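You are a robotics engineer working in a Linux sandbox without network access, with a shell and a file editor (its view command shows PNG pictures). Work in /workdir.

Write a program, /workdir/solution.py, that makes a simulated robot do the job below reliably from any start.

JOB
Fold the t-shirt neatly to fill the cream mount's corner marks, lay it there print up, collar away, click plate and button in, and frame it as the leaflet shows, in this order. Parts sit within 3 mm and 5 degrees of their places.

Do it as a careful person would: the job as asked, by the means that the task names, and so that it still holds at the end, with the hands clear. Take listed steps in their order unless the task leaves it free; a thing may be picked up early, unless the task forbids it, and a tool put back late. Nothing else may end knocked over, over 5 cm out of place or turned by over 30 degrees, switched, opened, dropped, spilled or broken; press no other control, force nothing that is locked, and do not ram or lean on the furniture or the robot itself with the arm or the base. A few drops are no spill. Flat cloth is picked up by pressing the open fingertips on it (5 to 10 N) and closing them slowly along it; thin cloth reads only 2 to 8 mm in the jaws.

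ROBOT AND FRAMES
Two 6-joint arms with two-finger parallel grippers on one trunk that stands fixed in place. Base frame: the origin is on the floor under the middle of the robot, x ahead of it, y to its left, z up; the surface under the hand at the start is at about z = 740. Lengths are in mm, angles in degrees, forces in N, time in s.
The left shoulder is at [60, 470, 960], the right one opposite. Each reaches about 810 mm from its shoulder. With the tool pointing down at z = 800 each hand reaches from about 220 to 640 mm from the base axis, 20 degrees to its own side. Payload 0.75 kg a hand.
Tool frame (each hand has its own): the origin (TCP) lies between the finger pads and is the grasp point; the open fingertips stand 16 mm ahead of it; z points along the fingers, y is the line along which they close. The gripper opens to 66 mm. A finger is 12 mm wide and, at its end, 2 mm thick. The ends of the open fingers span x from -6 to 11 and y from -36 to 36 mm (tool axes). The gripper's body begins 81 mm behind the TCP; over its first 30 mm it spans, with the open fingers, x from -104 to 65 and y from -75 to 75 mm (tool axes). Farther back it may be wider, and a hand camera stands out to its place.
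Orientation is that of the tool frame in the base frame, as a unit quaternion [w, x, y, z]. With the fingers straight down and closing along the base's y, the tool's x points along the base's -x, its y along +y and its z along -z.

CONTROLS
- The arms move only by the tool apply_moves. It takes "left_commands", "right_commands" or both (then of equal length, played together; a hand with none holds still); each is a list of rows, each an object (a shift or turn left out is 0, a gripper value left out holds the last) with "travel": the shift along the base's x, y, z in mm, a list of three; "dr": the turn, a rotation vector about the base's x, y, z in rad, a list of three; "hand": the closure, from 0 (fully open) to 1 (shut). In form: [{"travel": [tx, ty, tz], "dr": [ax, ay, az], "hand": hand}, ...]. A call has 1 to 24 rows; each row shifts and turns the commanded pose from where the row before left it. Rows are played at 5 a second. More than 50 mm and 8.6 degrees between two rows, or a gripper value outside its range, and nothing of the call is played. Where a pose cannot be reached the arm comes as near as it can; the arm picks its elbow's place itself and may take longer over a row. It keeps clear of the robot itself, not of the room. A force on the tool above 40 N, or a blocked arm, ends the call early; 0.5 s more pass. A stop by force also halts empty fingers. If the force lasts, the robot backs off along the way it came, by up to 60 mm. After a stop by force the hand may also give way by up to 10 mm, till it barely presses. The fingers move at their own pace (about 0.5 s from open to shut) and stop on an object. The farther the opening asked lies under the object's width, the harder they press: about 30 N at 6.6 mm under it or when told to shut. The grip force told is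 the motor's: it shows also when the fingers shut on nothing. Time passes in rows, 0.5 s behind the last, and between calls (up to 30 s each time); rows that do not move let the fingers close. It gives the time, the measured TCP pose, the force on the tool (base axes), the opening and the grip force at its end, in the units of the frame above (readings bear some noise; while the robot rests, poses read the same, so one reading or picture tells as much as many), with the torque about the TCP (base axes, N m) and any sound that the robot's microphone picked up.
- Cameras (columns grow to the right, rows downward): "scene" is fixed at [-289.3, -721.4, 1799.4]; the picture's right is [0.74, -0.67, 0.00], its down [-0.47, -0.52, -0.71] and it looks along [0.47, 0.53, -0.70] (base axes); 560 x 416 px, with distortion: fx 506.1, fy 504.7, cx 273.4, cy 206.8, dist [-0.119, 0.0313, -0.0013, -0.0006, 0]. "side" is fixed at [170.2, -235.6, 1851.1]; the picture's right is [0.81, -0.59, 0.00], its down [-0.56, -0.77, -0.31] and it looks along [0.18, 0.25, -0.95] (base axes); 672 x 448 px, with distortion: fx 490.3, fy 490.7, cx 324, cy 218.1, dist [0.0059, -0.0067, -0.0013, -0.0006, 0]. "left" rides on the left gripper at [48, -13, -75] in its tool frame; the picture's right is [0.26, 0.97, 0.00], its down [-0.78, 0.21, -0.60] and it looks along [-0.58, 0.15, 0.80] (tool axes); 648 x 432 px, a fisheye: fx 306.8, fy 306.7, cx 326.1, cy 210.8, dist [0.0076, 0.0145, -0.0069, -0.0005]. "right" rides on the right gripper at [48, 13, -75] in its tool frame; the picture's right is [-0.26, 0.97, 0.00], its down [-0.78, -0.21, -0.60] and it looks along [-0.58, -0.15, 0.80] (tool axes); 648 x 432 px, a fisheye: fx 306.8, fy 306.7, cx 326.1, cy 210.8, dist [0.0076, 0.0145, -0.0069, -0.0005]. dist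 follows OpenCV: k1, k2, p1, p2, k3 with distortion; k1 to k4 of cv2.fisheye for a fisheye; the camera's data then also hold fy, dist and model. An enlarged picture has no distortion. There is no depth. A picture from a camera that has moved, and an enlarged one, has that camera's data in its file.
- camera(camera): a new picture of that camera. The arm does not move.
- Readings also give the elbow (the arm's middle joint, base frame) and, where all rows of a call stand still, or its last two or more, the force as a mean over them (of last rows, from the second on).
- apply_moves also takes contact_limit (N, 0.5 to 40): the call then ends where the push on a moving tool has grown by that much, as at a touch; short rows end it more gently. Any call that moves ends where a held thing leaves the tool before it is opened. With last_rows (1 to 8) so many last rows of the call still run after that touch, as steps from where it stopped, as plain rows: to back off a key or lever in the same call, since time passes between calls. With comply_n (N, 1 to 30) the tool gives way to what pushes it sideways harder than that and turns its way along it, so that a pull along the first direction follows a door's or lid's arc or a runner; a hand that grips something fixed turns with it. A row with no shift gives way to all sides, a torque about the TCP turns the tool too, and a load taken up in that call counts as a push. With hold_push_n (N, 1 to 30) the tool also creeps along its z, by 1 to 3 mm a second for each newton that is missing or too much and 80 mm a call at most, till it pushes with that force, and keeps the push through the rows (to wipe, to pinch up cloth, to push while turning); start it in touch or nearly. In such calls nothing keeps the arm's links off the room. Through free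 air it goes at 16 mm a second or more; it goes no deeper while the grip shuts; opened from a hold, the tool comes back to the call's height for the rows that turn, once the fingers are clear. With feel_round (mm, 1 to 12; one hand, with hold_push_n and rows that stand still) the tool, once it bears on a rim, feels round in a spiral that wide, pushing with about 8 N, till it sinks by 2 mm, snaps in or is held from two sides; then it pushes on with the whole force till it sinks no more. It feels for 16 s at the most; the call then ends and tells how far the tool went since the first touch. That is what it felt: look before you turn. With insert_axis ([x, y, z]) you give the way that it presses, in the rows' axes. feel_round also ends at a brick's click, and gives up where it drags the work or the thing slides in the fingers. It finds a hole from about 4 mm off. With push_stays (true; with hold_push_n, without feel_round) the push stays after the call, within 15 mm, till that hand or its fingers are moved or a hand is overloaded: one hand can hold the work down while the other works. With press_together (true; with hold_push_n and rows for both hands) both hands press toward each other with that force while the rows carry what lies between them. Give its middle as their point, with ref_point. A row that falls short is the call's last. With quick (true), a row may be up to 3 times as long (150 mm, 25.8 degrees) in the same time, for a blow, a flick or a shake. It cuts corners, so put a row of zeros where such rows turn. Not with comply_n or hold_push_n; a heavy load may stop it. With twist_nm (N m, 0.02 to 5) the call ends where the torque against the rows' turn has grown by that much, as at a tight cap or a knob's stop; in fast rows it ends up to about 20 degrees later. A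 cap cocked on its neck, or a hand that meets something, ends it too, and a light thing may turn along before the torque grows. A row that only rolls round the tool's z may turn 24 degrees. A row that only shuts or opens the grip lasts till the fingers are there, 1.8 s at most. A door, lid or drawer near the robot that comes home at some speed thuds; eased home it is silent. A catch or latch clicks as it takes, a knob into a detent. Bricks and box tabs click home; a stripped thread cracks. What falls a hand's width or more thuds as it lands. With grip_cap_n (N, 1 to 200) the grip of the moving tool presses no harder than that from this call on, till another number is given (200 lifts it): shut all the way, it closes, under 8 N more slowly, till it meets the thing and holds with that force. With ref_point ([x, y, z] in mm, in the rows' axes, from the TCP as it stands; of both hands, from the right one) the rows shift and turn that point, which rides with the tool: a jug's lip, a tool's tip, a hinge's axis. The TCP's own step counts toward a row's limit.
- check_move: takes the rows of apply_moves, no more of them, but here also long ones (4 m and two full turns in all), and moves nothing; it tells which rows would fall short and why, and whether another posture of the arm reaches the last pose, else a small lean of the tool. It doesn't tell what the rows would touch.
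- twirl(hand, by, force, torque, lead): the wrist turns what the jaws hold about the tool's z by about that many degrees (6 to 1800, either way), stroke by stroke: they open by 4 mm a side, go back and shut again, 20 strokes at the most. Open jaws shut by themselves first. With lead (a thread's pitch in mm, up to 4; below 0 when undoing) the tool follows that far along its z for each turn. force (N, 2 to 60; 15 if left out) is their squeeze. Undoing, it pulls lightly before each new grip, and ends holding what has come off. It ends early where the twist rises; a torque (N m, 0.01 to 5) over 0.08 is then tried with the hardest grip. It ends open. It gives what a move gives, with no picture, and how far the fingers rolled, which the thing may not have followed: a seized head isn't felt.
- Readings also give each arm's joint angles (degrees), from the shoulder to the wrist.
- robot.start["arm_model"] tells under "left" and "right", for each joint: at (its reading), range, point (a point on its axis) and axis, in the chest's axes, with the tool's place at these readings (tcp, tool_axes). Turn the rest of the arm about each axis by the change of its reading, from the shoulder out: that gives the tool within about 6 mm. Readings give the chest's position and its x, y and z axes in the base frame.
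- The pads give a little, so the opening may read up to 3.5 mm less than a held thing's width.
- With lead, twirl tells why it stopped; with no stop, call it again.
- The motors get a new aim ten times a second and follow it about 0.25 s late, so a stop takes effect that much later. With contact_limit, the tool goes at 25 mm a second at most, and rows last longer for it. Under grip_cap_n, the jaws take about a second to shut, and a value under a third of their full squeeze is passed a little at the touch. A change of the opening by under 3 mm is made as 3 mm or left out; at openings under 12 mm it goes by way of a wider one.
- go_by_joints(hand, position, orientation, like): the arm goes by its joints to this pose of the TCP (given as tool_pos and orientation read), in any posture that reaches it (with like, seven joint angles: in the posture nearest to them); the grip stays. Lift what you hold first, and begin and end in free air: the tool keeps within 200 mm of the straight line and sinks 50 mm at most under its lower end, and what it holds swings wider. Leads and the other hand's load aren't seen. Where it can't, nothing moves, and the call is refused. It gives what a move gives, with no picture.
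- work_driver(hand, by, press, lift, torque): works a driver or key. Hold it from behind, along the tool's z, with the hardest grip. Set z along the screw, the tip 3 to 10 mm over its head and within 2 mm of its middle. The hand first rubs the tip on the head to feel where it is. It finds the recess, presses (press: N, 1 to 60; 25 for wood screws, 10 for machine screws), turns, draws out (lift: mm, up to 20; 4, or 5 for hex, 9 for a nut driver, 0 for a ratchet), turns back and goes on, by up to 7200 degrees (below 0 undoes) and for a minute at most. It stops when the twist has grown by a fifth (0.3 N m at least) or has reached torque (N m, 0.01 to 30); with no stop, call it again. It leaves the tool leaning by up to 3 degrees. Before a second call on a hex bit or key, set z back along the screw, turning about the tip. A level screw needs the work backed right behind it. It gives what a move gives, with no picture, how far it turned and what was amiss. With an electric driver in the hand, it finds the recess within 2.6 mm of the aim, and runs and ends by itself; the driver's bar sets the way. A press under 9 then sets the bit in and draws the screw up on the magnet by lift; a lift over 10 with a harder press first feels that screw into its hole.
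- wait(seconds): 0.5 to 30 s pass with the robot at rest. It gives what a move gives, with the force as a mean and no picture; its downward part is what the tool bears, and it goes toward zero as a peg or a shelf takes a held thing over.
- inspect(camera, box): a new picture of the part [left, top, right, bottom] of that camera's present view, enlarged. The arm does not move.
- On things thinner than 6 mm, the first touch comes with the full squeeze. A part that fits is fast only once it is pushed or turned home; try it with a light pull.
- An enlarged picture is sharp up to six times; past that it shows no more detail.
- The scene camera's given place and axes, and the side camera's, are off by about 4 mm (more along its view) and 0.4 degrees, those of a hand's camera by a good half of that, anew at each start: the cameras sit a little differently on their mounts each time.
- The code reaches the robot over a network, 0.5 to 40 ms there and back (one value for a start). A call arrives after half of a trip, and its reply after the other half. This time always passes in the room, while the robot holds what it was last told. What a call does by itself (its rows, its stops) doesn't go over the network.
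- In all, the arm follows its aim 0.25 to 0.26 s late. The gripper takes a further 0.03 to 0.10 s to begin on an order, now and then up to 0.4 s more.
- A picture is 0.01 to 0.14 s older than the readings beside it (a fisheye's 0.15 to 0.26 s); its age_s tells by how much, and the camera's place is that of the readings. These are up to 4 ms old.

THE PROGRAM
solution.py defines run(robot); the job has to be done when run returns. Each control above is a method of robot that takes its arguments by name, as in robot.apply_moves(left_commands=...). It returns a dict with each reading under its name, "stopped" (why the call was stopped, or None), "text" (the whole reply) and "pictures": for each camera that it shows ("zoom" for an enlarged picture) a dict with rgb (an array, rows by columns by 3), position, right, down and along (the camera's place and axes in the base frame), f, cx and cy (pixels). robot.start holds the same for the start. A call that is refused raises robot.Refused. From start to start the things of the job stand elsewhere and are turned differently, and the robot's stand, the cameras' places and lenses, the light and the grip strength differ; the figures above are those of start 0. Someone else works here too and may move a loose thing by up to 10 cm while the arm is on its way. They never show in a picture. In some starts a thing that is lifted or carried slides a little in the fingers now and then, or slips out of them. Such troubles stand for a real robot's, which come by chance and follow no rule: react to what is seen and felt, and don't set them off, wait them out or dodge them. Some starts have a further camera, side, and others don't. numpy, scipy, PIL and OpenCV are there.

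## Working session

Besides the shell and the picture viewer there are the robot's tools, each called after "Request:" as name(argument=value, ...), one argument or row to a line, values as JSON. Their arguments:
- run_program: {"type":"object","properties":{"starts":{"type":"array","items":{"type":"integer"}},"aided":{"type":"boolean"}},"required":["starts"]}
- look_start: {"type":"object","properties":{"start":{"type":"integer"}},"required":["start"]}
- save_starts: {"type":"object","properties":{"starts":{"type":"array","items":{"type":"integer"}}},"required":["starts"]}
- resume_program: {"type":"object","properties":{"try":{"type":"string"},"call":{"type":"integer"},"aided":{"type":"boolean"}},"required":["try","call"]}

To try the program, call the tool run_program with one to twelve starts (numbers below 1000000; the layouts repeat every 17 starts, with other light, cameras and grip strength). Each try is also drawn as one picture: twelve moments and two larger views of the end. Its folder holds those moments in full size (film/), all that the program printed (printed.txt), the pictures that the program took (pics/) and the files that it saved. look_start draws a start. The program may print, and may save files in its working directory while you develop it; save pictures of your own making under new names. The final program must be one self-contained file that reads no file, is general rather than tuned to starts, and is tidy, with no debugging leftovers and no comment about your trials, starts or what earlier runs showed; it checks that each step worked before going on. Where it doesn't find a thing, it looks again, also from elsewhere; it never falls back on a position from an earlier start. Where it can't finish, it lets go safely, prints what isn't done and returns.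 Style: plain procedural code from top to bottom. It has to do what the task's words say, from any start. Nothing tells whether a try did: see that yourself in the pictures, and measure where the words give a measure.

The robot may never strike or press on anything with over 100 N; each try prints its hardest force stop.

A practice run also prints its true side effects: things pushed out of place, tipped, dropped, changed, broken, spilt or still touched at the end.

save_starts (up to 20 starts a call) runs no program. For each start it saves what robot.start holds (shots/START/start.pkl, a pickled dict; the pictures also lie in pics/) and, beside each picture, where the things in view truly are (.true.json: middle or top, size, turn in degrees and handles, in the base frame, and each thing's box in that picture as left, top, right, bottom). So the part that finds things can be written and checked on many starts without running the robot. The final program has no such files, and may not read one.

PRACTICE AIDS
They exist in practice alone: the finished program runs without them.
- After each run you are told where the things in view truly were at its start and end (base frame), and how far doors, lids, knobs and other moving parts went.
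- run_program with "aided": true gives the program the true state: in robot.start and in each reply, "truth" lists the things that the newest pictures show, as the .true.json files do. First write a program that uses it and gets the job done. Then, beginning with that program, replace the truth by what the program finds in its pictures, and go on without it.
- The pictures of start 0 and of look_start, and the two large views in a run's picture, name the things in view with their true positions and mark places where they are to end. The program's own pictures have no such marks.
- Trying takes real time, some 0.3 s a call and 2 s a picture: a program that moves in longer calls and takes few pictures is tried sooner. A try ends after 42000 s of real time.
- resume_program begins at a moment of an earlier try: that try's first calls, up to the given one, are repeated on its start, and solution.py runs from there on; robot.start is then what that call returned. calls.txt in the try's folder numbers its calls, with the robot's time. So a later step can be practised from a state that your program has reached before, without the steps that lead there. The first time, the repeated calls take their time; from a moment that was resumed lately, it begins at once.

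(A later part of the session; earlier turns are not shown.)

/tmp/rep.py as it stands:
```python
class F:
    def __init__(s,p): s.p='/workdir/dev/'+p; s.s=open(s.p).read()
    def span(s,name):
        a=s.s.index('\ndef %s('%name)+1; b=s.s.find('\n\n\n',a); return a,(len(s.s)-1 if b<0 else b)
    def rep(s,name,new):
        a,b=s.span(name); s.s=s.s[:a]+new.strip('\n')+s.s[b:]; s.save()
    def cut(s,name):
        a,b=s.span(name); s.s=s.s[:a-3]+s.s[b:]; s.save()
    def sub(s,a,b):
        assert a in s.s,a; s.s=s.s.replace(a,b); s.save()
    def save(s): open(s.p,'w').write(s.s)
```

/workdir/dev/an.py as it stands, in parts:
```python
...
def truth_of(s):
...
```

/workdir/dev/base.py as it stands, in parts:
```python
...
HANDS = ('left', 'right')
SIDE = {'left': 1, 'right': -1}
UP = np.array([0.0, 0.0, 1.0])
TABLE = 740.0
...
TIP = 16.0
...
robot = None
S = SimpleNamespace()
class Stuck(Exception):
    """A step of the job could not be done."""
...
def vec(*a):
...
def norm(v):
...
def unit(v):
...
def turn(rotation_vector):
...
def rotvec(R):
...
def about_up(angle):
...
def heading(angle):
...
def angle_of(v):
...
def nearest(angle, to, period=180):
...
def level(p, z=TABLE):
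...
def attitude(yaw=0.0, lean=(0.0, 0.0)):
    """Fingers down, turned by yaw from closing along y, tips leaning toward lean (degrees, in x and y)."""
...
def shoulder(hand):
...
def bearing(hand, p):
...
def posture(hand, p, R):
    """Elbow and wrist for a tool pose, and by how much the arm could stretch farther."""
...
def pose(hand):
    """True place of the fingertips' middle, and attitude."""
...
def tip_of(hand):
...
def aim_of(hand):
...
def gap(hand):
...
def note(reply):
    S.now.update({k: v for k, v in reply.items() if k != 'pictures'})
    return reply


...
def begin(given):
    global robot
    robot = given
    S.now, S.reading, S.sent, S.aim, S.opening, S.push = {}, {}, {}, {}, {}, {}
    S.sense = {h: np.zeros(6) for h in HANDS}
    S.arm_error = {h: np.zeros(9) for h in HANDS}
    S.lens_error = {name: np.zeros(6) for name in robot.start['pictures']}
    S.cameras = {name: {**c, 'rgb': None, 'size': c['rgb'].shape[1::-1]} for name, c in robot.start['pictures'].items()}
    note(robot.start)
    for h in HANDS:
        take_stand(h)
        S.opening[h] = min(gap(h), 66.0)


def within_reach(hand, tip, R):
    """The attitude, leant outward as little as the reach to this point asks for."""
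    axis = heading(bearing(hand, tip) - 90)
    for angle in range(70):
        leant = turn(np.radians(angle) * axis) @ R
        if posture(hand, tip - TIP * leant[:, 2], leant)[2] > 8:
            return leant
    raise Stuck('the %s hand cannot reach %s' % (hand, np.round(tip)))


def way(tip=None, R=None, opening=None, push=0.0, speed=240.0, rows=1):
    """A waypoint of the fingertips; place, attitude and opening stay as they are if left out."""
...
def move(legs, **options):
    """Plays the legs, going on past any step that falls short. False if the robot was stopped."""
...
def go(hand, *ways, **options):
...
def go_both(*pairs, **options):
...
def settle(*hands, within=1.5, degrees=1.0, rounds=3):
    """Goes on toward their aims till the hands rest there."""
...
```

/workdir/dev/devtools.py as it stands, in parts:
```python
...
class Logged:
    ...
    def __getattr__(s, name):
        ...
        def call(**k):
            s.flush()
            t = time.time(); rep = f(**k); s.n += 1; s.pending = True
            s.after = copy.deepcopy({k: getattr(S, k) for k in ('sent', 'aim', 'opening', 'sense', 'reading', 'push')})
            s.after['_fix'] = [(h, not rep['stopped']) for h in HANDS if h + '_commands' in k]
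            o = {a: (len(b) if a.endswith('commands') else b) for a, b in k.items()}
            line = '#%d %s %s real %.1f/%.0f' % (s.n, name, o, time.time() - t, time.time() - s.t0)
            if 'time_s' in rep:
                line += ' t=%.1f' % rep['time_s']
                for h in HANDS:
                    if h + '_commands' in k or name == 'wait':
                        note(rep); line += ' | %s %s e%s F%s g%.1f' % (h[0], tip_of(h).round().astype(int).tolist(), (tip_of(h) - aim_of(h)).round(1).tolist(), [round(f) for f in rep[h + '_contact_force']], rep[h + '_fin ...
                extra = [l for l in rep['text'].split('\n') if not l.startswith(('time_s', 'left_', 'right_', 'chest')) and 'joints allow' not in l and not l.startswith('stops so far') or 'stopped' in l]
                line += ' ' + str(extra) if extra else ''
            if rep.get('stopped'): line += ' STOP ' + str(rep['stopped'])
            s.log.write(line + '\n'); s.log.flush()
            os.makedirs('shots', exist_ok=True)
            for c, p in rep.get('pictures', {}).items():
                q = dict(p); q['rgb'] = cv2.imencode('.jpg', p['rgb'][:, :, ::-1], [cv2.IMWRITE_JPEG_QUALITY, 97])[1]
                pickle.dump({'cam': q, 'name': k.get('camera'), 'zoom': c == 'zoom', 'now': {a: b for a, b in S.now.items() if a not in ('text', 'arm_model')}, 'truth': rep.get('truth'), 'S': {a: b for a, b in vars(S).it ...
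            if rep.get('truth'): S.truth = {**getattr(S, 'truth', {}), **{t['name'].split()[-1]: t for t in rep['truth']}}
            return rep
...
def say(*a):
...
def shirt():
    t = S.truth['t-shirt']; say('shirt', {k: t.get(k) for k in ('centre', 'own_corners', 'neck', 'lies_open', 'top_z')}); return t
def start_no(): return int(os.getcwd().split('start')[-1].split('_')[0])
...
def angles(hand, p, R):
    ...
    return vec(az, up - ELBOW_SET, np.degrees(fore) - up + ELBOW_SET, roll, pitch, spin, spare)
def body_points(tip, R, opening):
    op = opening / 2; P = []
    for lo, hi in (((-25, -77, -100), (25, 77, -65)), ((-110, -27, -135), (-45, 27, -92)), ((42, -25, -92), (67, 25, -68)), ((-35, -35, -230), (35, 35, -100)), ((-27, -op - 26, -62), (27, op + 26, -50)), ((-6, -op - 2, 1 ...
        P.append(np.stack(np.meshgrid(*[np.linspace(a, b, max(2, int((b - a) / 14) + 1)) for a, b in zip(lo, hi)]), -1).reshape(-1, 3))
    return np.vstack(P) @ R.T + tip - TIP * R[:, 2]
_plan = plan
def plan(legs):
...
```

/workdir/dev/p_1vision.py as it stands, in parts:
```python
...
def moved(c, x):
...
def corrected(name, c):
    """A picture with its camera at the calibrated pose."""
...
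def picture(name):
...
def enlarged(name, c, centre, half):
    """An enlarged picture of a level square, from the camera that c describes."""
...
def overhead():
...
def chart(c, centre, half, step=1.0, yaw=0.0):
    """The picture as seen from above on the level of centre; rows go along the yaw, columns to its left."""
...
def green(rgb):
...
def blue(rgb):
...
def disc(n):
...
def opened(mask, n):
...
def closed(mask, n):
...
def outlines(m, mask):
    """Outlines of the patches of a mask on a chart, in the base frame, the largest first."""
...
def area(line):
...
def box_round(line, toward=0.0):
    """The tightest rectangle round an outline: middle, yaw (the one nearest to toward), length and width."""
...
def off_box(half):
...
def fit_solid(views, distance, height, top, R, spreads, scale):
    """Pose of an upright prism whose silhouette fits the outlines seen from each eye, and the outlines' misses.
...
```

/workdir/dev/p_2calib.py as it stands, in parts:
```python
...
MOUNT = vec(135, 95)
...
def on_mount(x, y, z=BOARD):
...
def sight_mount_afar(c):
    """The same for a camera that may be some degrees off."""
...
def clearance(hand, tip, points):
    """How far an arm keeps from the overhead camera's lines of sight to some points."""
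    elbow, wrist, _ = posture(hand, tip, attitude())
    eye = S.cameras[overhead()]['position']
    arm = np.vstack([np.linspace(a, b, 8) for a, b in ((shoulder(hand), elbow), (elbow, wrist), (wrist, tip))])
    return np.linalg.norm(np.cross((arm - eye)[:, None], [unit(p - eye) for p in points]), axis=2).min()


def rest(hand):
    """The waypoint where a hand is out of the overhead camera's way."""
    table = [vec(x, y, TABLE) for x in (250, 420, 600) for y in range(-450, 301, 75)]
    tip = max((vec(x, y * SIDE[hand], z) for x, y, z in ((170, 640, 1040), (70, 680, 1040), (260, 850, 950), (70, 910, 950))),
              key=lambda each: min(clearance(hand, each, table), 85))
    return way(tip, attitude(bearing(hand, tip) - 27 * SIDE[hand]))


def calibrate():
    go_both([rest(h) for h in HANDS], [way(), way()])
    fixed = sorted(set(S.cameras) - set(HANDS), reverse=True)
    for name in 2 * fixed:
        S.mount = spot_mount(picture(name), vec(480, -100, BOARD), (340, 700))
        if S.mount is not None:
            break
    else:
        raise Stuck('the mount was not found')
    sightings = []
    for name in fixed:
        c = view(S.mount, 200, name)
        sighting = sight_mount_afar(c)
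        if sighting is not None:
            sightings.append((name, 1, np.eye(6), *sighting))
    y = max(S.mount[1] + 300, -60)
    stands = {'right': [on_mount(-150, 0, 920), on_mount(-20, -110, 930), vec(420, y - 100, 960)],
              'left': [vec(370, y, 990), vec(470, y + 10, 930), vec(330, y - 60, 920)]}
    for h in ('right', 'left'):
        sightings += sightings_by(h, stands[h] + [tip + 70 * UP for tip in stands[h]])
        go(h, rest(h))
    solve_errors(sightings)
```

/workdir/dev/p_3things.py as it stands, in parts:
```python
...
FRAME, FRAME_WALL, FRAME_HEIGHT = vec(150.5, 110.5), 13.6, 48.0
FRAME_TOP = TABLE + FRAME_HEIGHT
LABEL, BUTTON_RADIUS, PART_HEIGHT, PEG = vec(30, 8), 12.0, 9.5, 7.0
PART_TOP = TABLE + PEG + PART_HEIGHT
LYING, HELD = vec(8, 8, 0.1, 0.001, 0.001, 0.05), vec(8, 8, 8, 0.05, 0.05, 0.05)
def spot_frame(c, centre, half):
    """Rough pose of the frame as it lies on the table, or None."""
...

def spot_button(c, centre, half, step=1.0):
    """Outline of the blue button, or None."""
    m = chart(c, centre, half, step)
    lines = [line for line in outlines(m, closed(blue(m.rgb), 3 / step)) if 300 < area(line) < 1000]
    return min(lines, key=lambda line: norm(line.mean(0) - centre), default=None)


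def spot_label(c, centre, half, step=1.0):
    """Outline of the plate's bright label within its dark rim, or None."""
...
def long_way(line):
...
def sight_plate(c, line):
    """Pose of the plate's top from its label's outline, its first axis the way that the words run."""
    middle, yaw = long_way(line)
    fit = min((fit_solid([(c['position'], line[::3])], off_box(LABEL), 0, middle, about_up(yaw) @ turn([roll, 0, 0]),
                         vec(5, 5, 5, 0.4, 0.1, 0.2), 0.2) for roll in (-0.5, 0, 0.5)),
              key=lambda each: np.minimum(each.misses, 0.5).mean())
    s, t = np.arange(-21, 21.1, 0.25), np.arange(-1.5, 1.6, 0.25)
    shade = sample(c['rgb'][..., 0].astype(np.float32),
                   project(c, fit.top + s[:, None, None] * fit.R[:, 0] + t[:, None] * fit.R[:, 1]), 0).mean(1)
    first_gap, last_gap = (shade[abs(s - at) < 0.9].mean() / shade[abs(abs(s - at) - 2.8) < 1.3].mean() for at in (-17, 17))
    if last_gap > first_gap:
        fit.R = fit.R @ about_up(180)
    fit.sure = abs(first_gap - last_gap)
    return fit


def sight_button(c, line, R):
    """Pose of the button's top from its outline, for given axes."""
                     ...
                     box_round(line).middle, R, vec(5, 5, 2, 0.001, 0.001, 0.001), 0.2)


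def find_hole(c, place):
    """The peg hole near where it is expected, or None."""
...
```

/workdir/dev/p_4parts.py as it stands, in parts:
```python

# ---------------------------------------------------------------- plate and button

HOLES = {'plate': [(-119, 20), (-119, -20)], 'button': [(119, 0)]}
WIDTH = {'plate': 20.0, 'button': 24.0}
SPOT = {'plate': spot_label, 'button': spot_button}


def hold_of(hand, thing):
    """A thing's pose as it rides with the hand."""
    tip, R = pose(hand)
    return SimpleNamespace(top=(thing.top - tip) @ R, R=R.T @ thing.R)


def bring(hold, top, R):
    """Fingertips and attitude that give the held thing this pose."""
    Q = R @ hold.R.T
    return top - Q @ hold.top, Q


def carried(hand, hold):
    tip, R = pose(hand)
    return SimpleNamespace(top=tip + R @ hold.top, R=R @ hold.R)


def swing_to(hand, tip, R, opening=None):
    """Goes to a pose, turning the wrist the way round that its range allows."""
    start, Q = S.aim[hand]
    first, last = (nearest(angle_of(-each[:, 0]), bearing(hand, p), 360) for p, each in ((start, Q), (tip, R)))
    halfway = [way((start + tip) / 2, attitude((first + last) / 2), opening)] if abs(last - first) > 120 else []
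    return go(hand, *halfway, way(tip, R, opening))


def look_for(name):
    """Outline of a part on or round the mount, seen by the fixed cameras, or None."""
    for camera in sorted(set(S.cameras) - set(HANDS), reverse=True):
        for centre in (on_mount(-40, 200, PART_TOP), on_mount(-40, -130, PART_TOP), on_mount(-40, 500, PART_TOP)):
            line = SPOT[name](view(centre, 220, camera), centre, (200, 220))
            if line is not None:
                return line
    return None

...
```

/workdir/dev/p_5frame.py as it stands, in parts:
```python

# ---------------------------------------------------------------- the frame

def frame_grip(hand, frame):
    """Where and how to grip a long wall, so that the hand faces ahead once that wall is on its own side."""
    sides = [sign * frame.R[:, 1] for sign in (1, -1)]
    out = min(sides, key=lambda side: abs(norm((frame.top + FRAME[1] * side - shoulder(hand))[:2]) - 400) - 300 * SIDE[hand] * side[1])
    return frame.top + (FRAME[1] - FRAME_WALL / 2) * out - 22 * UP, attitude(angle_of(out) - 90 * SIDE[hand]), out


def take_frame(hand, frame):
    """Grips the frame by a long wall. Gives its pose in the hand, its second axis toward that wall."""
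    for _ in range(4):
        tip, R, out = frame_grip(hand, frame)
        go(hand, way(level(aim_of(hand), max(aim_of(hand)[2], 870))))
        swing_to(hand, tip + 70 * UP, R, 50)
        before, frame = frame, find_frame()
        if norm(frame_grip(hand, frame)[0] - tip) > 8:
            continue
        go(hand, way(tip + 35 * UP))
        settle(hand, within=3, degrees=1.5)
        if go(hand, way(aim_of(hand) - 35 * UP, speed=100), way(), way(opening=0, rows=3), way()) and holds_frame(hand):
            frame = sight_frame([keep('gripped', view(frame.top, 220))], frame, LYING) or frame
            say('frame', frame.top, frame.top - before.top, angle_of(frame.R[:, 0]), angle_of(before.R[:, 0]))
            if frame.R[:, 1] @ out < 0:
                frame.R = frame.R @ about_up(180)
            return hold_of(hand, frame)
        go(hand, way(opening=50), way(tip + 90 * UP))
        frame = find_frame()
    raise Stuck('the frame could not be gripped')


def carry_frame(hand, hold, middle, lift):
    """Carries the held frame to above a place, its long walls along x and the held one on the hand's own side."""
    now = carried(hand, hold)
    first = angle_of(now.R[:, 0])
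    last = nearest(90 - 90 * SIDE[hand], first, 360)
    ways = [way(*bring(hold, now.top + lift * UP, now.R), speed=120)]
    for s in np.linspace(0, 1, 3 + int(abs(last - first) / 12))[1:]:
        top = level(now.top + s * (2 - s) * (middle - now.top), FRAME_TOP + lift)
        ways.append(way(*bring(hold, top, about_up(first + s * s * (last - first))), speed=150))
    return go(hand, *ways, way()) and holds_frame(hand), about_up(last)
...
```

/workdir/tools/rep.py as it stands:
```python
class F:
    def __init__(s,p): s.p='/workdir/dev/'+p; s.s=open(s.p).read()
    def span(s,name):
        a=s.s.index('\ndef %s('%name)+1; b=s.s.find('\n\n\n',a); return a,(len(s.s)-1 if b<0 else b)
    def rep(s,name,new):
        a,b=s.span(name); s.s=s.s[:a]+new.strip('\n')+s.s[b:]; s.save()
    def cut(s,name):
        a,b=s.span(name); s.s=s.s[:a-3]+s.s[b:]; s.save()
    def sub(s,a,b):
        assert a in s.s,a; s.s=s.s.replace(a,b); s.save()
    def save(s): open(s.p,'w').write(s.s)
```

```bash
cd /workdir; mkdir -p old/dev4; cp dev/*.py old/dev4/; python3 - <<'E'
exec(open('/workdir/tools/rep.py').read())
f=F('base.py')
f.rep('within_reach','''
def spare_reach(hand, tip, R):
    return posture(hand, tip - TIP * R[:, 2], R)[2]


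def within_reach(hand, tip, R):
    """The attitude, leant outward as little as the reach to this point asks for."""
    axis, leant = heading(bearing(hand, tip) - 90), []
    for angle in range(55):
        leant.append(turn(np.radians(angle) * axis) @ R)
        if spare_reach(hand, tip, leant[-1]) > 8:
            return leant[-1]
    return max(leant, key=lambda each: spare_reach(hand, tip, each))
''')
f.sub('''    S.now.update({k: v for k, v in reply.items() if k != 'pictures'})
''','''    S.now.update({k: v for k, v in reply.items() if k != 'pictures'})
    S.clicks += bool(re.search(r'heard.*(snap|click)', reply['text']))
''')
f.sub("    note(robot.start)\n","    S.clicks = 0\n    note(robot.start)\n")
f=F('../dev/devtools.py')
f.sub("note(rep); line +=","S.now.update({a: b for a, b in rep.items() if a != 'pictures'}); line +=")
E
cat > /tmp/t.py <<'E'
exec(open('/workdir/dev/an.py').read())
src=open('/workdir/dev/devtools.py').read(); exec(src[src.index('def body_points'):src.index('_plan = plan')])
def scooping(point, inward):
    leant = [within_reach('right', point, attitude(angle_of(inward) - 90, side * inward)) for side in range(30, -1, -5)]
    R = next((each for each in leant if spare_reach('right', point, each) > 8 and each[2, 2] < -0.64), leant[-1])
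    return next((each for each in (R @ about_up(spin) for spin in range(40)) if each[2, 1] > 0.45), R @ about_up(40))
for l in (0,1,2,3,6,7,9,10,11,12,13,15,16):
    t=truth_of(l)['t-shirt']; A,B=vec(*t['own_corners'][0]),vec(*t['own_corners'][1]); yaw=angle_of(A-B)+63.3
    inward=heading(yaw+73); other=level(A,766)+14*inward; corner=level(B)+about_up(yaw)@vec(10,-9,0)
    R=scooping(other,inward)
    out=[]; b=bearing('left',corner)
    for Rl in (attitude(yaw-65,28*heading(yaw-80)),attitude(yaw-65,24*heading(b)),attitude(yaw-65,32*heading(b)),attitude(b,32*heading(b)),attitude(b,30*heading(b-25))):
        Rl=within_reach('left',corner+25*UP,Rl)
        P=body_points(corner+25*UP,Rl,0)
        out.append('%.0f/%.0f'%(min(cKDTree(P).query(body_points(other+z*UP,R,38))[0].min() for z in (0,35,70)),angles('left',corner+25*UP-TIP*Rl[:,2],Rl)[4]))
    Q=body_points(other,R,38); Q=Q[np.linalg.norm(Q-other,axis=1)>45]
    print(l,'yaw %.0f dist %.0f'%(yaw,norm((A-shoulder('right'))[:2])),'spare %.0f lean %.0f'%(spare_reach('right',other,R),np.degrees(np.arccos(-R[2,2]))),'roll %.0f dev %.0f'%(np.degrees(np.arcsin(R[2,1])),angle_of(R[:,1])-yaw-73),'low %.0f'%Q[:,2].min(),angles('right',other-TIP*R[:,2],R).round(),out)
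E
python3 /tmp/t.py
```

```text
0 yaw 50 dist 619 spare 11 lean 32 roll 31 dev 4 low 791 [ 37.  64.  43.  34.  68. -10.] ['40/28', '20/25', '40/12', '43/12', '18/25']
1 yaw 64 dist 709 spare 9 lean 49 roll 27 dev -2 low 769 [ 38.  65.  50.  51.  33. -33.] ['6/36', '9/30', '27/16', '5/16', '3/29']
2 yaw 49 dist 677 spare 10 lean 48 roll 29 dev 20 low 769 [ 31.  65.  50.  54.  47. -43.] ['32/32', '28/34', '48/20', '38/20', '26/32']
3 yaw 64 dist 712 spare 10 lean 45 roll 27 dev -5 low 775 [ 45.  65.  48.  38.  31. -14.] ['6/29', '8/19', '23/6', '6/6', '4/21']
6 yaw 71 dist 628 spare 10 lean 33 roll 27 dev -1 low 792 [ 31.  64.  42.  34.  68. -29.] ['22/60', '9/44', '24/29', '30/29', '6/41']
7 yaw 52 dist 624 spare 8 lean 33 roll 30 dev 8 low 789 [ 29.  65.  42.  35.  68. -21.] ['32/41', '19/40', '38/25', '36/25', '16/37']
9 yaw 75 dist 731 spare 9 lean 49 roll 23 dev -26 low 769 [ 37.  65.  50.  35.  21. -13.] ['1/59', '2/45', '3/29', '4/29', '3/41']
10 yaw 64 dist 709 spare 9 lean 49 roll 27 dev -1 low 769 [ 38.  65.  50.  52.  33. -34.] ['6/36', '9/30', '27/16', '6/16', '3/28']
11 yaw 64 dist 709 spare 9 lean 49 roll 27 dev -2 low 769 [ 38.  65.  50.  51.  33. -33.] ['6/36', '9/30', '27/16', '5/16', '3/29']
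12 yaw 64 dist 712 spare 8 lean 44 roll 27 dev -5 low 776 [ 45.  65.  47.  36.  33. -12.] ['7/28', '6/19', '23/6', '7/6', '5/21']
13 yaw 64 dist 639 spare 10 lean 36 roll 27 dev 12 low 787 [ 35.  64.  44.  38.  63. -34.] ['25/43', '16/31', '33/17', '27/17', '6/30']
15 yaw 68 dist 639 spare 9 lean 35 roll 27 dev 1 low 789 [ 29.  65.  43.  37.  64. -31.] ['20/58', '11/46', '25/30', '24/30', '4/42']
16 yaw 64 dist 709 spare 9 lean 49 roll 27 dev -1 low 769 [ 38.  65.  50.  52.  33. -34.] ['6/36', '9/30', '27/16', '6/16', '3/28']
```

```bash
cd /workdir; python3 - <<'E'
s=open('/tmp/t.py').read().split('for l in')[0]; exec(s)
import itertools
L=[]
for l in (0,1,2,3,6,9,13):
    t=truth_of(l)['t-shirt']; A,B=vec(*t['own_corners'][0]),vec(*t['own_corners'][1]); yaw=angle_of(A-B)+63.3
    inward=heading(yaw+73); other=level(A,766)+14*inward; corner=level(B)+about_up(yaw)@vec(10,-9,0)
    R=scooping(other,inward); L.append((yaw,corner,cKDTree(np.vstack([body_points(other+z*UP,R,38) for z in (0,35)]))))
res=[]
for y,lean,d in itertools.product(range(-150,31,30),(25,33,40),range(-130,-39,15)):
    o=[]
    for yaw,corner,T in L:
        tip=corner+25*UP+15*heading(yaw+117)
        Rl=within_reach('left',tip,attitude(yaw+y,lean*heading(yaw+d))); P=body_points(tip,Rl,0); q=angles('left',tip-TIP*Rl[:,2],Rl)
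        o.append((T.query(P)[0].min(),q[4],abs(q[3]),P[np.linalg.norm(P-tip,axis=1)>45][:,2].min()))
    o=np.array(o)
    if o[:,1].min()>16: res.append((o[:,0].min(),y,lean,d,o[:,0].round(),o[:,1].min().round(),o[:,2].max().round(),o[:,3].min().round()))
for r in sorted(res,key=lambda r:-r[0])[:14]: print(*r[1:])
E
```

```text
-150 40 -55 [94. 43. 67. 44. 91. 42. 73.] 42.0 57.0 758.0
30 40 -55 [94. 43. 67. 44. 91. 41. 73.] 42.0 57.0 758.0
-30 40 -40 [ 85.  47.  73.  46. 101.  39.  72.] 56.0 60.0 754.0
-60 40 -55 [87. 37. 68. 38. 92. 40. 66.] 42.0 57.0 766.0
-150 40 -40 [90. 35. 60. 39. 96. 39. 68.] 56.0 60.0 751.0
30 40 -40 [90. 35. 60. 39. 96. 41. 68.] 56.0 60.0 751.0
-60 40 -70 [87. 49. 79. 45. 74. 34. 71.] 28.0 68.0 778.0
0 40 -40 [91. 34. 59. 37. 97. 37. 66.] 56.0 60.0 752.0
-90 40 -40 [87. 35. 52. 42. 99. 34. 63.] 56.0 60.0 762.0
-150 40 -70 [94. 49. 74. 50. 79. 32. 74.] 28.0 68.0 770.0
30 40 -70 [94. 49. 74. 50. 79. 32. 74.] 28.0 68.0 770.0
-30 40 -55 [ 96.  57.  78.  57. 100.  30.  87.] 42.0 57.0 761.0
30 33 -55 [81. 30. 55. 31. 73. 29. 60.] 43.0 46.0 776.0
-60 40 -40 [ 81.  29.  52.  31. 100.  41.  58.] 56.0 60.0 761.0
```

```bash
cd /workdir; python3 - <<'E'
exec(open('/workdir/tools/rep.py').read())
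f=F('p_1vision.py')
f.rep('overhead','''
def fixed_cameras():
    """Names of the fixed cameras; first the overhead one, which looks down most steeply."""
    return sorted(set(S.cameras) - set(HANDS), key=lambda name: S.cameras[name]['along'][2])
''')
f.rep('view','''
def view(name, centre, half):
    return enlarged(name, corrected(name, S.cameras[name]), centre, half)
''')
f=F('p_2calib.py')
f.sub("S.cameras[overhead()]","S.cameras[fixed_cameras()[0]]")
f.rep('rest','''
def rest(hand):
    """The waypoint where a hand is out of the overhead camera's way, above all to the place being watched."""
    table = [vec(x, y, TABLE) for x in (250, 420, 600) for y in range(-450, 301, 75)]
    watched = [S.watched + vec(x, y, 0) for x in (-170, 0, 170) for y in (-170, 0, 170)]
    stands = ((170, 640, 1040), (70, 680, 1040), (260, 850, 950), (70, 910, 950), (330, 600, 1000), (480, 680, 950), (380, 880, 950))
    tip = max((vec(x, y * SIDE[hand], z) for x, y, z in stands),
              key=lambda each: min(clearance(hand, each, table), 85) + 4 * min(clearance(hand, each, watched), 75))
    return way(tip, attitude(bearing(hand, tip) - 27 * SIDE[hand]))


def stand_back(*hands):
    move([{h: way(level(aim_of(h), max(aim_of(h)[2], 860))) for h in hands}, {h: rest(h) for h in hands}])
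''')
f.sub('''    go_both([rest(h) for h in HANDS], [way(), way()])
    fixed = sorted(set(S.cameras) - set(HANDS), reverse=True)
    for name in 2 * fixed:''','''    S.watched = vec(470, -250, TABLE)
    go_both([rest(h) for h in HANDS], [way(), way()])
    for name in 2 * fixed_cameras():''')
f.sub('''    for name in fixed:
        c = view(S.mount, 200, name)
        sighting = sight_mount_afar(c)''','''    for name in fixed_cameras():
        sighting = sight_mount_afar(view(name, S.mount, 200))''')

f=F('p_3things.py')
f.sub("vec(30, 8), 12.0, 9.5, 7.0","vec(30, 8), 12.0, 10.0, 7.0")
f.rep('sight_frame','''
def sight_frame(cameras, guess, spreads):
    """The frame's pose, refined on its outline against the table, or None."""
    views = []
    for name in cameras:
        c = view(name, guess.top, 215)
        m = chart(c, guess.top - 24 * UP, FRAME + 45, 0.7, angle_of(guess.R[:, 0]))
        lit = cv2.erode((m.rgb.max(-1) > 45).astype(np.uint8), disc(7))
        table = closed(opened(green(m.rgb), 3), 3)
        edge = table ^ np.roll(table, 1, 0) | table ^ np.roll(table, 1, 1)
        views.append((c['position'], m.points[edge & (lit > 0)][::4]))
    fit = fit_solid(views, off_box(FRAME), FRAME_HEIGHT, guess.top, guess.R, spreads, 0.5)
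    return fit if (fit.misses < 1.2).sum() > 110 * len(views) else None


def lying_frame(name, guess):
    """The frame's pose where it lies, or None. Over the mount it may lie askew."""
    if abs(guess.top - S.mount)[1] < MOUNT[1] + abs(guess.R[1, :2]) @ FRAME:
        return sight_frame(fixed_cameras(), guess, HELD)
    return sight_frame([name], guess, LYING)
''')
f.rep('find_frame','''
def find_frame(near=None):
    for name in 2 * fixed_cameras():
        found = near and lying_frame(name, near)
        if not found:
            guess = spot_frame(picture(name), on_mount(-20, 300), (260, 620))
            found = guess and lying_frame(name, guess)
        if found:
            return found
    raise Stuck('the frame was not found')
''')
f.rep('spot_button','''
def spot_button(c, centre, half, step=1.0):
    """Outline of the blue button, or None."""
    m = chart(c, centre, half, step)
    lines = [line for line in outlines(m, closed(blue(m.rgb), 3 / step))
             if area(line) > 250 and np.linalg.norm(line - line.mean(0), axis=1).max() < 21]
    return min(lines, key=lambda line: norm(line.mean(0) - centre), default=None)
''')
f.rep('sight_button','''
def sight_button(views, R=None):
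    """Pose of the button's top from its outlines in some pictures; its axes may be known."""
    ways = np.array([heading(angle) for angle in range(0, 360, 6)])
    touch = [line[(line @ ways.T).argmax(0)] for _, line in views]
    normals = np.vstack([np.cross(np.cross(UP, ways), c['position'] - points) for (c, _), points in zip(views, touch)])
    normals, touch = normals / np.linalg.norm(normals, axis=1, keepdims=True), np.vstack(touch)

    def fit(start, free):
        def misses(x):
            slope = normals @ turn(np.r_[free * x[3:], 0]) @ start[:, 2]
            extent = (BUTTON_RADIUS - 1) * np.sqrt(np.maximum(1 - slope ** 2, 0)) + (PART_HEIGHT / 2 - 1) * abs(slope) + 1
            return np.r_[((touch - touch.mean(0) - x[:3]) * normals).sum(1) - extent, x[:3] / 50, x[3:] / 10]

        result = least_squares(misses, np.zeros(5), loss='cauchy', f_scale=0.2 * len(views))
        Q = turn(np.r_[free * result.x[3:], 0]) @ start
        return SimpleNamespace(top=touch.mean(0) + result.x[:3] + PART_HEIGHT / 2 * Q[:, 2], R=Q, cost=result.cost)

    upright = fit(np.eye(3) if R is None else R, False)
    if R is not None:
        return upright
    tipped = min((fit(turn(0.6 * heading(angle)), True) for angle in range(0, 360, 90)), key=lambda each: each.cost)
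    return tipped if tipped.cost < 0.55 * upright.cost and tilt_of(tipped) > 14 else upright


def tilt_of(thing):
    return float(np.degrees(np.arccos(min(thing.R[2, 2], 1))))
''')
f.sub("    fit.sure = abs(first_gap - last_gap)\n","    say('words', round(abs(first_gap - last_gap), 2))\n")

open('/workdir/dev/p_4parts.py','w').write('''

# ---------------------------------------------------------------- plate and button

HOLES = {'plate': [(-119, 20), (-119, -20)], 'button': [(119, 0)]}
PARK = {'plate': (-110, -245), 'button': (-10, -250)}
WIDTH = {'plate': 20.0, 'button': 24.0}
SPOT = {'plate': spot_label, 'button': spot_button}
CARRY = PART_TOP + 26


def hold_of(hand, thing):
    """A thing's pose as it rides with the hand."""
    tip, R = pose(hand)
    return SimpleNamespace(top=(thing.top - tip) @ R, R=R.T @ thing.R)


def bring(hold, top, R):
    """Fingertips and attitude that give the held thing this pose."""
    Q = R @ hold.R.T
    return top - Q @ hold.top, Q


def carried(hand, hold):
    tip, R = pose(hand)
    return SimpleNamespace(top=tip + R @ hold.top, R=R @ hold.R)


def swing_to(hand, tip, R, opening=None):
    """Goes to a pose, turning the wrist the way round that its range allows."""
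    start, Q = S.aim[hand]
    first, last = (nearest(angle_of(-each[:, 0]), bearing(hand, p), 360) for p, each in ((start, Q), (tip, R)))
    halfway = [way((start + tip) / 2, attitude((first + last) / 2), opening)] if abs(last - first) > 120 else []
    return go(hand, *halfway, way(tip, R, opening))


def look_for(name):
    """Outline of a part on or round the mount, or None. After the fixed cameras the right hand's looks too."""
    centres = [on_mount(-40, y, PART_TOP) for y in (-180, 200, 500)]
    for camera in fixed_cameras():
        for centre in centres:
            line = SPOT[name](view(camera, centre, 220), centre, (200, 220))
            if line is not None:
                return line
    for centre in centres[:2]:
        outward = bearing('right', centre)
        go('right', way(level(centre - 50 * heading(outward), 980), attitude(outward), 66), way())
        line = SPOT[name](picture('right'), centre, 220)
        if line is not None:
            return line
    stand_back('right')
    return None


def close_look(name, near):
    """An enlarged picture of a part by the right hand's camera and the part's outline in it, or None."""
    line = SPOT[name](picture('right'), near, 130, 0.6)
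    if line is None:
        return None
    near = box_round(line).middle
    c = enlarged('right', picture('right'), near, 42)
    line = SPOT[name](c, near, 42, 0.25)
    return None if line is None else (c, line)


def sight_part(name, near):
    """Pose of a part that lies under the right hand, or None. A button's first axis is the way that it leans."""
    seen = close_look(name, near)
    if seen is None or name == 'plate':
        return seen and sight_plate(*seen)
    part, outward = sight_button([seen]), bearing('right', near)
    if tilt_of(part) > 0:
        go('right', way(aim_of('right') + 55 * heading(outward + 50)), way())
        part = sight_button([seen, close_look(name, near) or seen])
        outward = nearest(angle_of(part.R[:, 2]), outward) if tilt_of(part) > 0 else outward
    part.R = turn(np.radians(tilt_of(part)) * unit(np.cross(UP, part.R[:, 2]))) @ about_up(outward)
    return part


def sight_held(name, hold):
    """The part's pose in the right hand, measured anew if it shows. The fingers square it to their faces."""
    across = hold.R[:, 1]
    hold = SimpleNamespace(top=hold.top, R=turn(np.cross(across, vec(0, np.sign(across[1]), 0))) @ hold.R)
    guess = carried('right', hold)
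    seen = close_look(name, guess.top)
    part = seen and (sight_plate(*seen) if name == 'plate' else sight_button([seen], guess.R))
    if not part or norm(part.top - guess.top) > 15:
        return hold
    new = hold_of('right', part)
    say('held', name, hold.top, new.top, np.degrees(rotvec(new.R @ hold.R.T)))
    new.R = turn(np.cross(new.R[:, 1], vec(0, np.sign(new.R[1, 1]), 0))) @ new.R
    return new


def grip_attitude(name, part):
    """Fingers closing across the part, and leaning most of the way with one that has tipped."""
    outward = bearing('right', part.top)
    if tilt_of(part) > 14:
        lean = -min(tilt_of(part) - 8, 30) * unit(level(part.R[:, 2], 0))
    else:
        lean = 10 * (name == 'button') * heading(outward)
    return within_reach('right', part.top - 6 * UP, attitude(nearest(angle_of(part.R[:, 0]), outward), lean))


def holds_part(name):
    return abs(gap('right') - WIDTH[name] + 1) < 4


def hover_over(name):
    """Brings the right hand over a part, following it if it is moved. Gives its pose, or None."""
    line = look_for(name)
    if line is None:
        return None
    top, yaw = long_way(line)
    part = SimpleNamespace(top=top, R=about_up(yaw if name == 'plate' else bearing('right', top)))
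    for _ in range(4):
        over, R = part.top, grip_attitude(name, part)
        go('right', way(level(aim_of('right'), max(aim_of('right')[2], 820))))
        swing_to('right', over - 62 * R[:, 2], R, 40)
        go('right', way())
        part = sight_part(name, over)
        if part is None or norm((part.top - over)[:2]) < 25:
            return part
    return None


def take_part(name):
    """Picks a part up with the right hand. Gives its pose in the hand, or None."""
    part = hover_over(name)
    if part is None:
        return None
    say('part', name, part.top - S.mount, np.degrees(part.R[:2, 2]), round(angle_of(part.R[:, 0]), 1))
    R, tipped = grip_attitude(name, part), tilt_of(part) > 14
    tip = part.top - (5 * part.R[:, 2] if tipped else 6 * UP)
    go('right', way(tip - 45 * R[:, 2], R), way(tip - 16 * R[:, 2], opening=WIDTH[name] + (10 if tipped else 14)))
    settle('right', within=2)
    go('right', way(tip, speed=50))
    settle('right')
    go('right', way(opening=0))
    hold = hold_of('right', part)
    if holds_part(name):
        go('right', way(level(aim_of('right'), CARRY), speed=100), way())
    if holds_part(name):
        return sight_held(name, hold)
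    go('right', way(opening=45), way(aim_of('right') + 60 * UP))
    return None


def standing(name, hold, place, period=360):
    """The part's axes for standing at a place: the plate's words along the mount's near edge, the hand facing outward."""
    if name == 'plate':
        return about_up(nearest(-90, angle_of(carried('right', hold).R[:, 0]), period))
    return about_up(bearing('right', place))


def carry_part(name, tip, R, height=CARRY):
    """Carries the held part over to a pose. False if it is lost on the way."""
    go('right', way(level(aim_of('right'), height)))
    return swing_to('right', level(tip, height), R) and go('right', way(tip), way()) and holds_part(name)


def put_aside(name, hold):
    """Stands the held part on the table, to the right of the mount."""
    place = on_mount(*PARK[name], PART_TOP)
    tip, R = bring(hold, place, standing(name, hold, place, 180))
    if carry_part(name, tip + 10 * UP, R, S.clear):
        hold = sight_held(name, hold)
        tip, R = bring(hold, place, standing(name, hold, place, 180))
        go('right', way(tip + 8 * UP, R))
        settle('right', within=2)
        go('right', way(tip - 2.5 * UP, speed=25), way(rows=2))
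    go('right', way(opening=WIDTH[name] + 14, rows=3), way())


def park_part(name):
    """Gets a part out of the shirt's way. False if it is not to be seen."""
    for _ in range(4):
        line = look_for(name)
        if line is None:
            return False
        x, y, _ = line.mean(0) - S.mount
        if y < -170 or y < -110 and x < -150:
            return True
        hold = take_part(name)
        if hold:
            put_aside(name, hold)
        stand_back('right')
    raise Stuck('the %s could not be put aside' % name)


def set_in(name, hold):
    """Feels the held part's pegs into their holes. True if they went in."""
    holes = np.array([on_mount(*each) for each in HOLES[name]])
    place = holes.mean(0) + (PEG + PART_HEIGHT) * UP
    tip, R = bring(hold, place, standing(name, hold, place))
    hole = max(holes, key=lambda each: each @ R[:, 0])
    if not carry_part(name, tip + level(hole - place - 41 * R[:, 0], 8), R, S.clear):
        return False
    hold, seen = sight_held(name, hold), find_hole(picture('right'), hole)
    say('hole', None if seen is None else (seen - hole)[:2])
    tip, R = bring(hold, place if seen is None else place + seen - hole, standing(name, hold, place))
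    for shift in [0 * UP] + [radius * heading(angle + 30 * radius) for radius in (1.3, 2.4) for angle in range(0, 360, 60)]:
        go('right', way(tip + shift + 9 * UP, R, speed=120), way(tip + shift + 4 * UP, speed=50))
        settle('right', within=0.7, degrees=0.6, rounds=4)
        go('right', way(tip + shift - 7 * UP, speed=25), way())
        say('try', shift[:2], tip_of('right') - tip, S.clicks)
        if not holds_part(name):
            return False
        if (tip - tip_of('right'))[2] > 3.3:
            return True
    return False


def in_place(name):
    """Where the part's top is, if the right hand's camera shows it upright in its holes; else None."""
    place = np.mean([on_mount(*each) for each in HOLES[name]], 0) + PART_HEIGHT * UP
    part = sight_part(name, place)
    say('placed', name, part and (part.top - place, round(tilt_of(part), 1), round(angle_of(part.R[:, 0]), 1)))
    if part and norm((part.top - place)[:2]) < 5 and tilt_of(part) < 14:
        return level(part.top, place[2])
    return None


def press_home(top, clicks):
    """Presses on a part with the shut fingertips, harder each time, till it has clicked."""
    R = S.aim['right'][1]
    tip = top - 2.5 * level(R[:, 0], 0)
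    for push in (17, 23, 29):
        go('right', way(tip + 14 * UP, opening=0), way(tip + 6 * UP, speed=60))
        settle('right')
        go('right', way(tip, speed=30), way(push=push, rows=5), way(push=push, rows=3), way(rows=2))
        say('pressed', push, tip_of('right') - tip, S.clicks - clicks)
        if S.clicks > clicks:
            break
    go('right', way(tip + 20 * UP, speed=100), way(tip + 45 * UP, opening=40), way())


def click_in(name):
    for _ in range(5):
        hold = take_part(name)
        clicks = S.clicks
        if hold and set_in(name, hold):
            go('right', way(tip_of('right')), way(opening=WIDTH[name] + 10, rows=2), way(),
               way(tip_of('right') + 45 * UP, speed=100), way(opening=40))
            top = in_place(name)
            if top is not None:
                press_home(top, clicks)
                if S.clicks > clicks and in_place(name) is not None:
                    return stand_back('right')
        elif hold and holds_part(name):
            put_aside(name, hold)
        stand_back('right')
    raise Stuck('the %s did not click in' % name)
''')

open('/workdir/dev/p_5frame.py','w').write('''

# ---------------------------------------------------------------- the frame

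def frame_grip(hand, frame):
    """Where and how to grip a long wall, so that the hand faces ahead once that wall is on its own side."""
    sides = [sign * frame.R[:, 1] for sign in (1, -1)]
    out = min(sides, key=lambda side: abs(norm((frame.top + FRAME[1] * side - shoulder(hand))[:2]) - 400) - 300 * SIDE[hand] * side[1])
    return frame.top + (FRAME[1] - FRAME_WALL / 2) * out - 22 * UP, attitude(angle_of(out) - 90 * SIDE[hand]), out


def holds_frame(hand):
    return abs(gap(hand) - FRAME_WALL) < 4


def take_frame(hand, frame):
    """Grips the frame by a long wall. Gives its pose in the hand, its second axis toward that wall; or None."""
    tip, R, out = frame_grip(hand, frame)
    go(hand, way(level(aim_of(hand), max(aim_of(hand)[2], 870))))
    swing_to(hand, tip + 70 * UP, R, 44)
    frame = find_frame(frame)
    if norm(frame_grip(hand, frame)[0] - tip) > 8:
        return None
    go(hand, way(tip + 35 * UP, opening=30 if norm((tip - S.mount)[:2]) < 160 else 44))
    settle(hand, within=2.5, degrees=1.5)
    if not (go(hand, way(tip, speed=100), way(), way(opening=0, rows=3), way()) and holds_frame(hand)):
        return None
    frame = lying_frame(fixed_cameras()[0], frame) or frame
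    say('frame', hand, frame.top, round(angle_of(frame.R[:, 0]), 1), round(tilt_of(frame), 1))
    if frame.R[:, 1] @ out < 0:
        frame.R = frame.R @ about_up(180)
    return hold_of(hand, frame)


def square_for(hand):
    """The frame's axes with its long walls along x and the held one on the hand's own side."""
    return about_up(90 - 90 * SIDE[hand])


def carry_frame(hand, hold, middle, lift):
    """Carries the held frame to above a place and turns it square. False if that went wrong."""
    now = carried(hand, hold)
    first = angle_of(now.R[:, 0])
    last = nearest(angle_of(square_for(hand)[:, 0]), first, 360)
    ways = [way(*bring(hold, level(now.top, FRAME_TOP + lift), about_up(first)), speed=120)]
    for s in np.linspace(0, 1, 3 + int(abs(last - first) / 12))[1:]:
        top = level(now.top + s * (2 - s) * (middle - now.top), FRAME_TOP + lift)
        ways.append(way(*bring(hold, top, about_up(first + s * s * (last - first))), speed=150))
    return go(hand, *ways, way()) and holds_frame(hand)


def leave_frame(hand):
    go(hand, way(), way(opening=max(S.opening[hand], 26), rows=2), way(), way(aim_of(hand) + 30 * UP, speed=80))
    stand_back(hand)


def shift_frame(frame, middle):
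    """Moves the frame to another place on the table with the left hand."""
    hold = take_frame('left', frame)
    if hold:
        carry_frame('left', hold, middle, 22)
        now = carried('left', hold)
        if holds_frame('left'):
            tip, R = bring(hold, level(now.top, FRAME_TOP), about_up(angle_of(now.R[:, 0])))
            go('left', way(tip + 10 * UP, R, speed=150), way(tip - 2 * UP, speed=50))
    leave_frame('left')


def lower_frame(hold):
    """Lines the held frame up with the mount by sight and lets it down round it, feeling about if it catches."""
    def at(lift, shift=0 * UP, **options):
        return way(*bring(hold, on_mount(0, 0, FRAME_TOP + lift) + shift, square_for('right')), **options)

    for lift in (50, 30, 16):
        go('right', at(lift, speed=80))
        settle('right', within=1, degrees=0.4)
        if not holds_frame('right'):
            return
        seen = sight_frame(fixed_cameras(), carried('right', hold), HELD)
        say('air', lift, seen and (seen.top - S.mount, seen.top - carried('right', hold).top, np.degrees(rotvec(seen.R @ square_for('right').T))))
        hold = hold_of('right', seen) if seen else hold
    go('right', at(14, speed=80))
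    settle('right', within=0.7, degrees=0.3, rounds=5)
    go('right', at(-2, speed=30), way())
    for radius in (2.5, 5):
        say('down', carried('right', hold).top - S.mount, np.degrees(rotvec(carried('right', hold).R @ square_for('right').T)))
        if carried('right', hold).top[2] < FRAME_TOP + 3.5:
            break
        go('right', *[at(1, radius * heading(angle), rows=2) for angle in range(0, 361, 45)], at(-2, rows=2), way())


def frame_sits(frame):
    say('sits', frame.top - S.mount, round(tilt_of(frame), 1), round(nearest(angle_of(frame.R[:, 0]), 0), 1))
    return norm((frame.top - S.mount)[:2]) < 4.5 and frame.top[2] < FRAME_TOP + 3.2 and abs(nearest(angle_of(frame.R[:, 0]), 0)) < 3


def set_frame():
    """Sets the frame round the mount; the left hand brings it within the right one's reach first."""
    relay, near = vec(min(S.mount[0] - 10, 490), max(S.mount[1] + 235, 0), 0), None
    for _ in range(9):
        frame = find_frame(near)
        if frame_sits(frame):
            return
        near = None
        if norm((frame_grip('right', frame)[0] - shoulder('right'))[:2]) > 600:
            shift_frame(frame, relay)
            continue
        hold = take_frame('right', frame)
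        if hold and carry_frame('right', hold, S.mount, 68):
            lower_frame(hold)
            near = SimpleNamespace(top=on_mount(0, 0, FRAME_TOP), R=np.eye(3))
        leave_frame('right')
    raise Stuck('the frame does not sit round the mount')
''')
E
grep -hE "^try" runs/*/log.txt | cut -c1-60 | tail -30 | tr '\n' '|'; grep -B12 "joint 6" runs/031_start226/log.txt | grep -E "^frame|apply" | head -5 | cut -c1-200
```

```text
try [0. 0.] [ 0.6  1.1 -0.4]|try [1.3 0. ] [ 0.7 -0.1 -5.5]|try [0. 0.] [-0.4  0.2 -0.2]|try [1.3 0. ] [2.2 0.6 0.2]|try [0.7 1.1] [-0.8  0.3 -5.5]|try [0. 0.] [-0.2 -0.2 -5.7]|try [0. 0.] [ 1.5 -0.5  0. ]|try [1.3 0. ] [ 2. -2. -0.]|try [0.7 1.1] [ 1.7  0.2 -0.2]|try [-0.6  1.1] [ 1.6  0.5 -0.4]|try [-1.3  0. ] [-1.2 -0.1 -5.3]|try [0. 0.] [ 1.8 -0.8 -0.8]|try [1.3 0. ] [ 2.   1.7 -1.1]|try [0.7 1.1] [ 4.7  4.  -1.2]|try [-0.6  1.1] [ 0.7  1.7 -1.3]|try [-1.3  0. ] [-0.3  1.7 -1.3]|try [-0.7 -1.1] [ 0.3 -0.1 -5.3]|try [0. 0.] [2.7 2.1 0.2]|try [1.3 0. ] [ 2.4 -0.3  0.3]|try [0.7 1.1] [2.1 2.3 0.2]|try [-0.6  1.1] [1.5 2.5 0.2]|try [-1.3  0. ] [-1.3  0.6 -5.2]|#55 apply_moves {'left_commands': 1} real 1.8/231 t=73.4 | l [199.7, 651.7, 1055.6] F[0, 3, 3] g66.0
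#56 apply_moves {'left_commands': 15} real 8.7/240 t=77.5 | l [342.6, 290.4, 829.2] F[-6, 5, 0] g49.0
#59 apply_moves {'left_commands': 1} real 2.1/247 t=78.9 | l [346.1, 288.6, 797.9] F[2, -1, 2] g49.0
#60 apply_moves {'left_commands': 1} real 2.0/249 t=79.6 | l [346.7, 285.5, 793.5] F[-4, 5, 2] g49.0
#61 apply_moves {'left_commands': 1} real 1.6/250 t=80.3 | l [348.6, 280.3, 796.3] F[-5, 4, 2] g49.0
```

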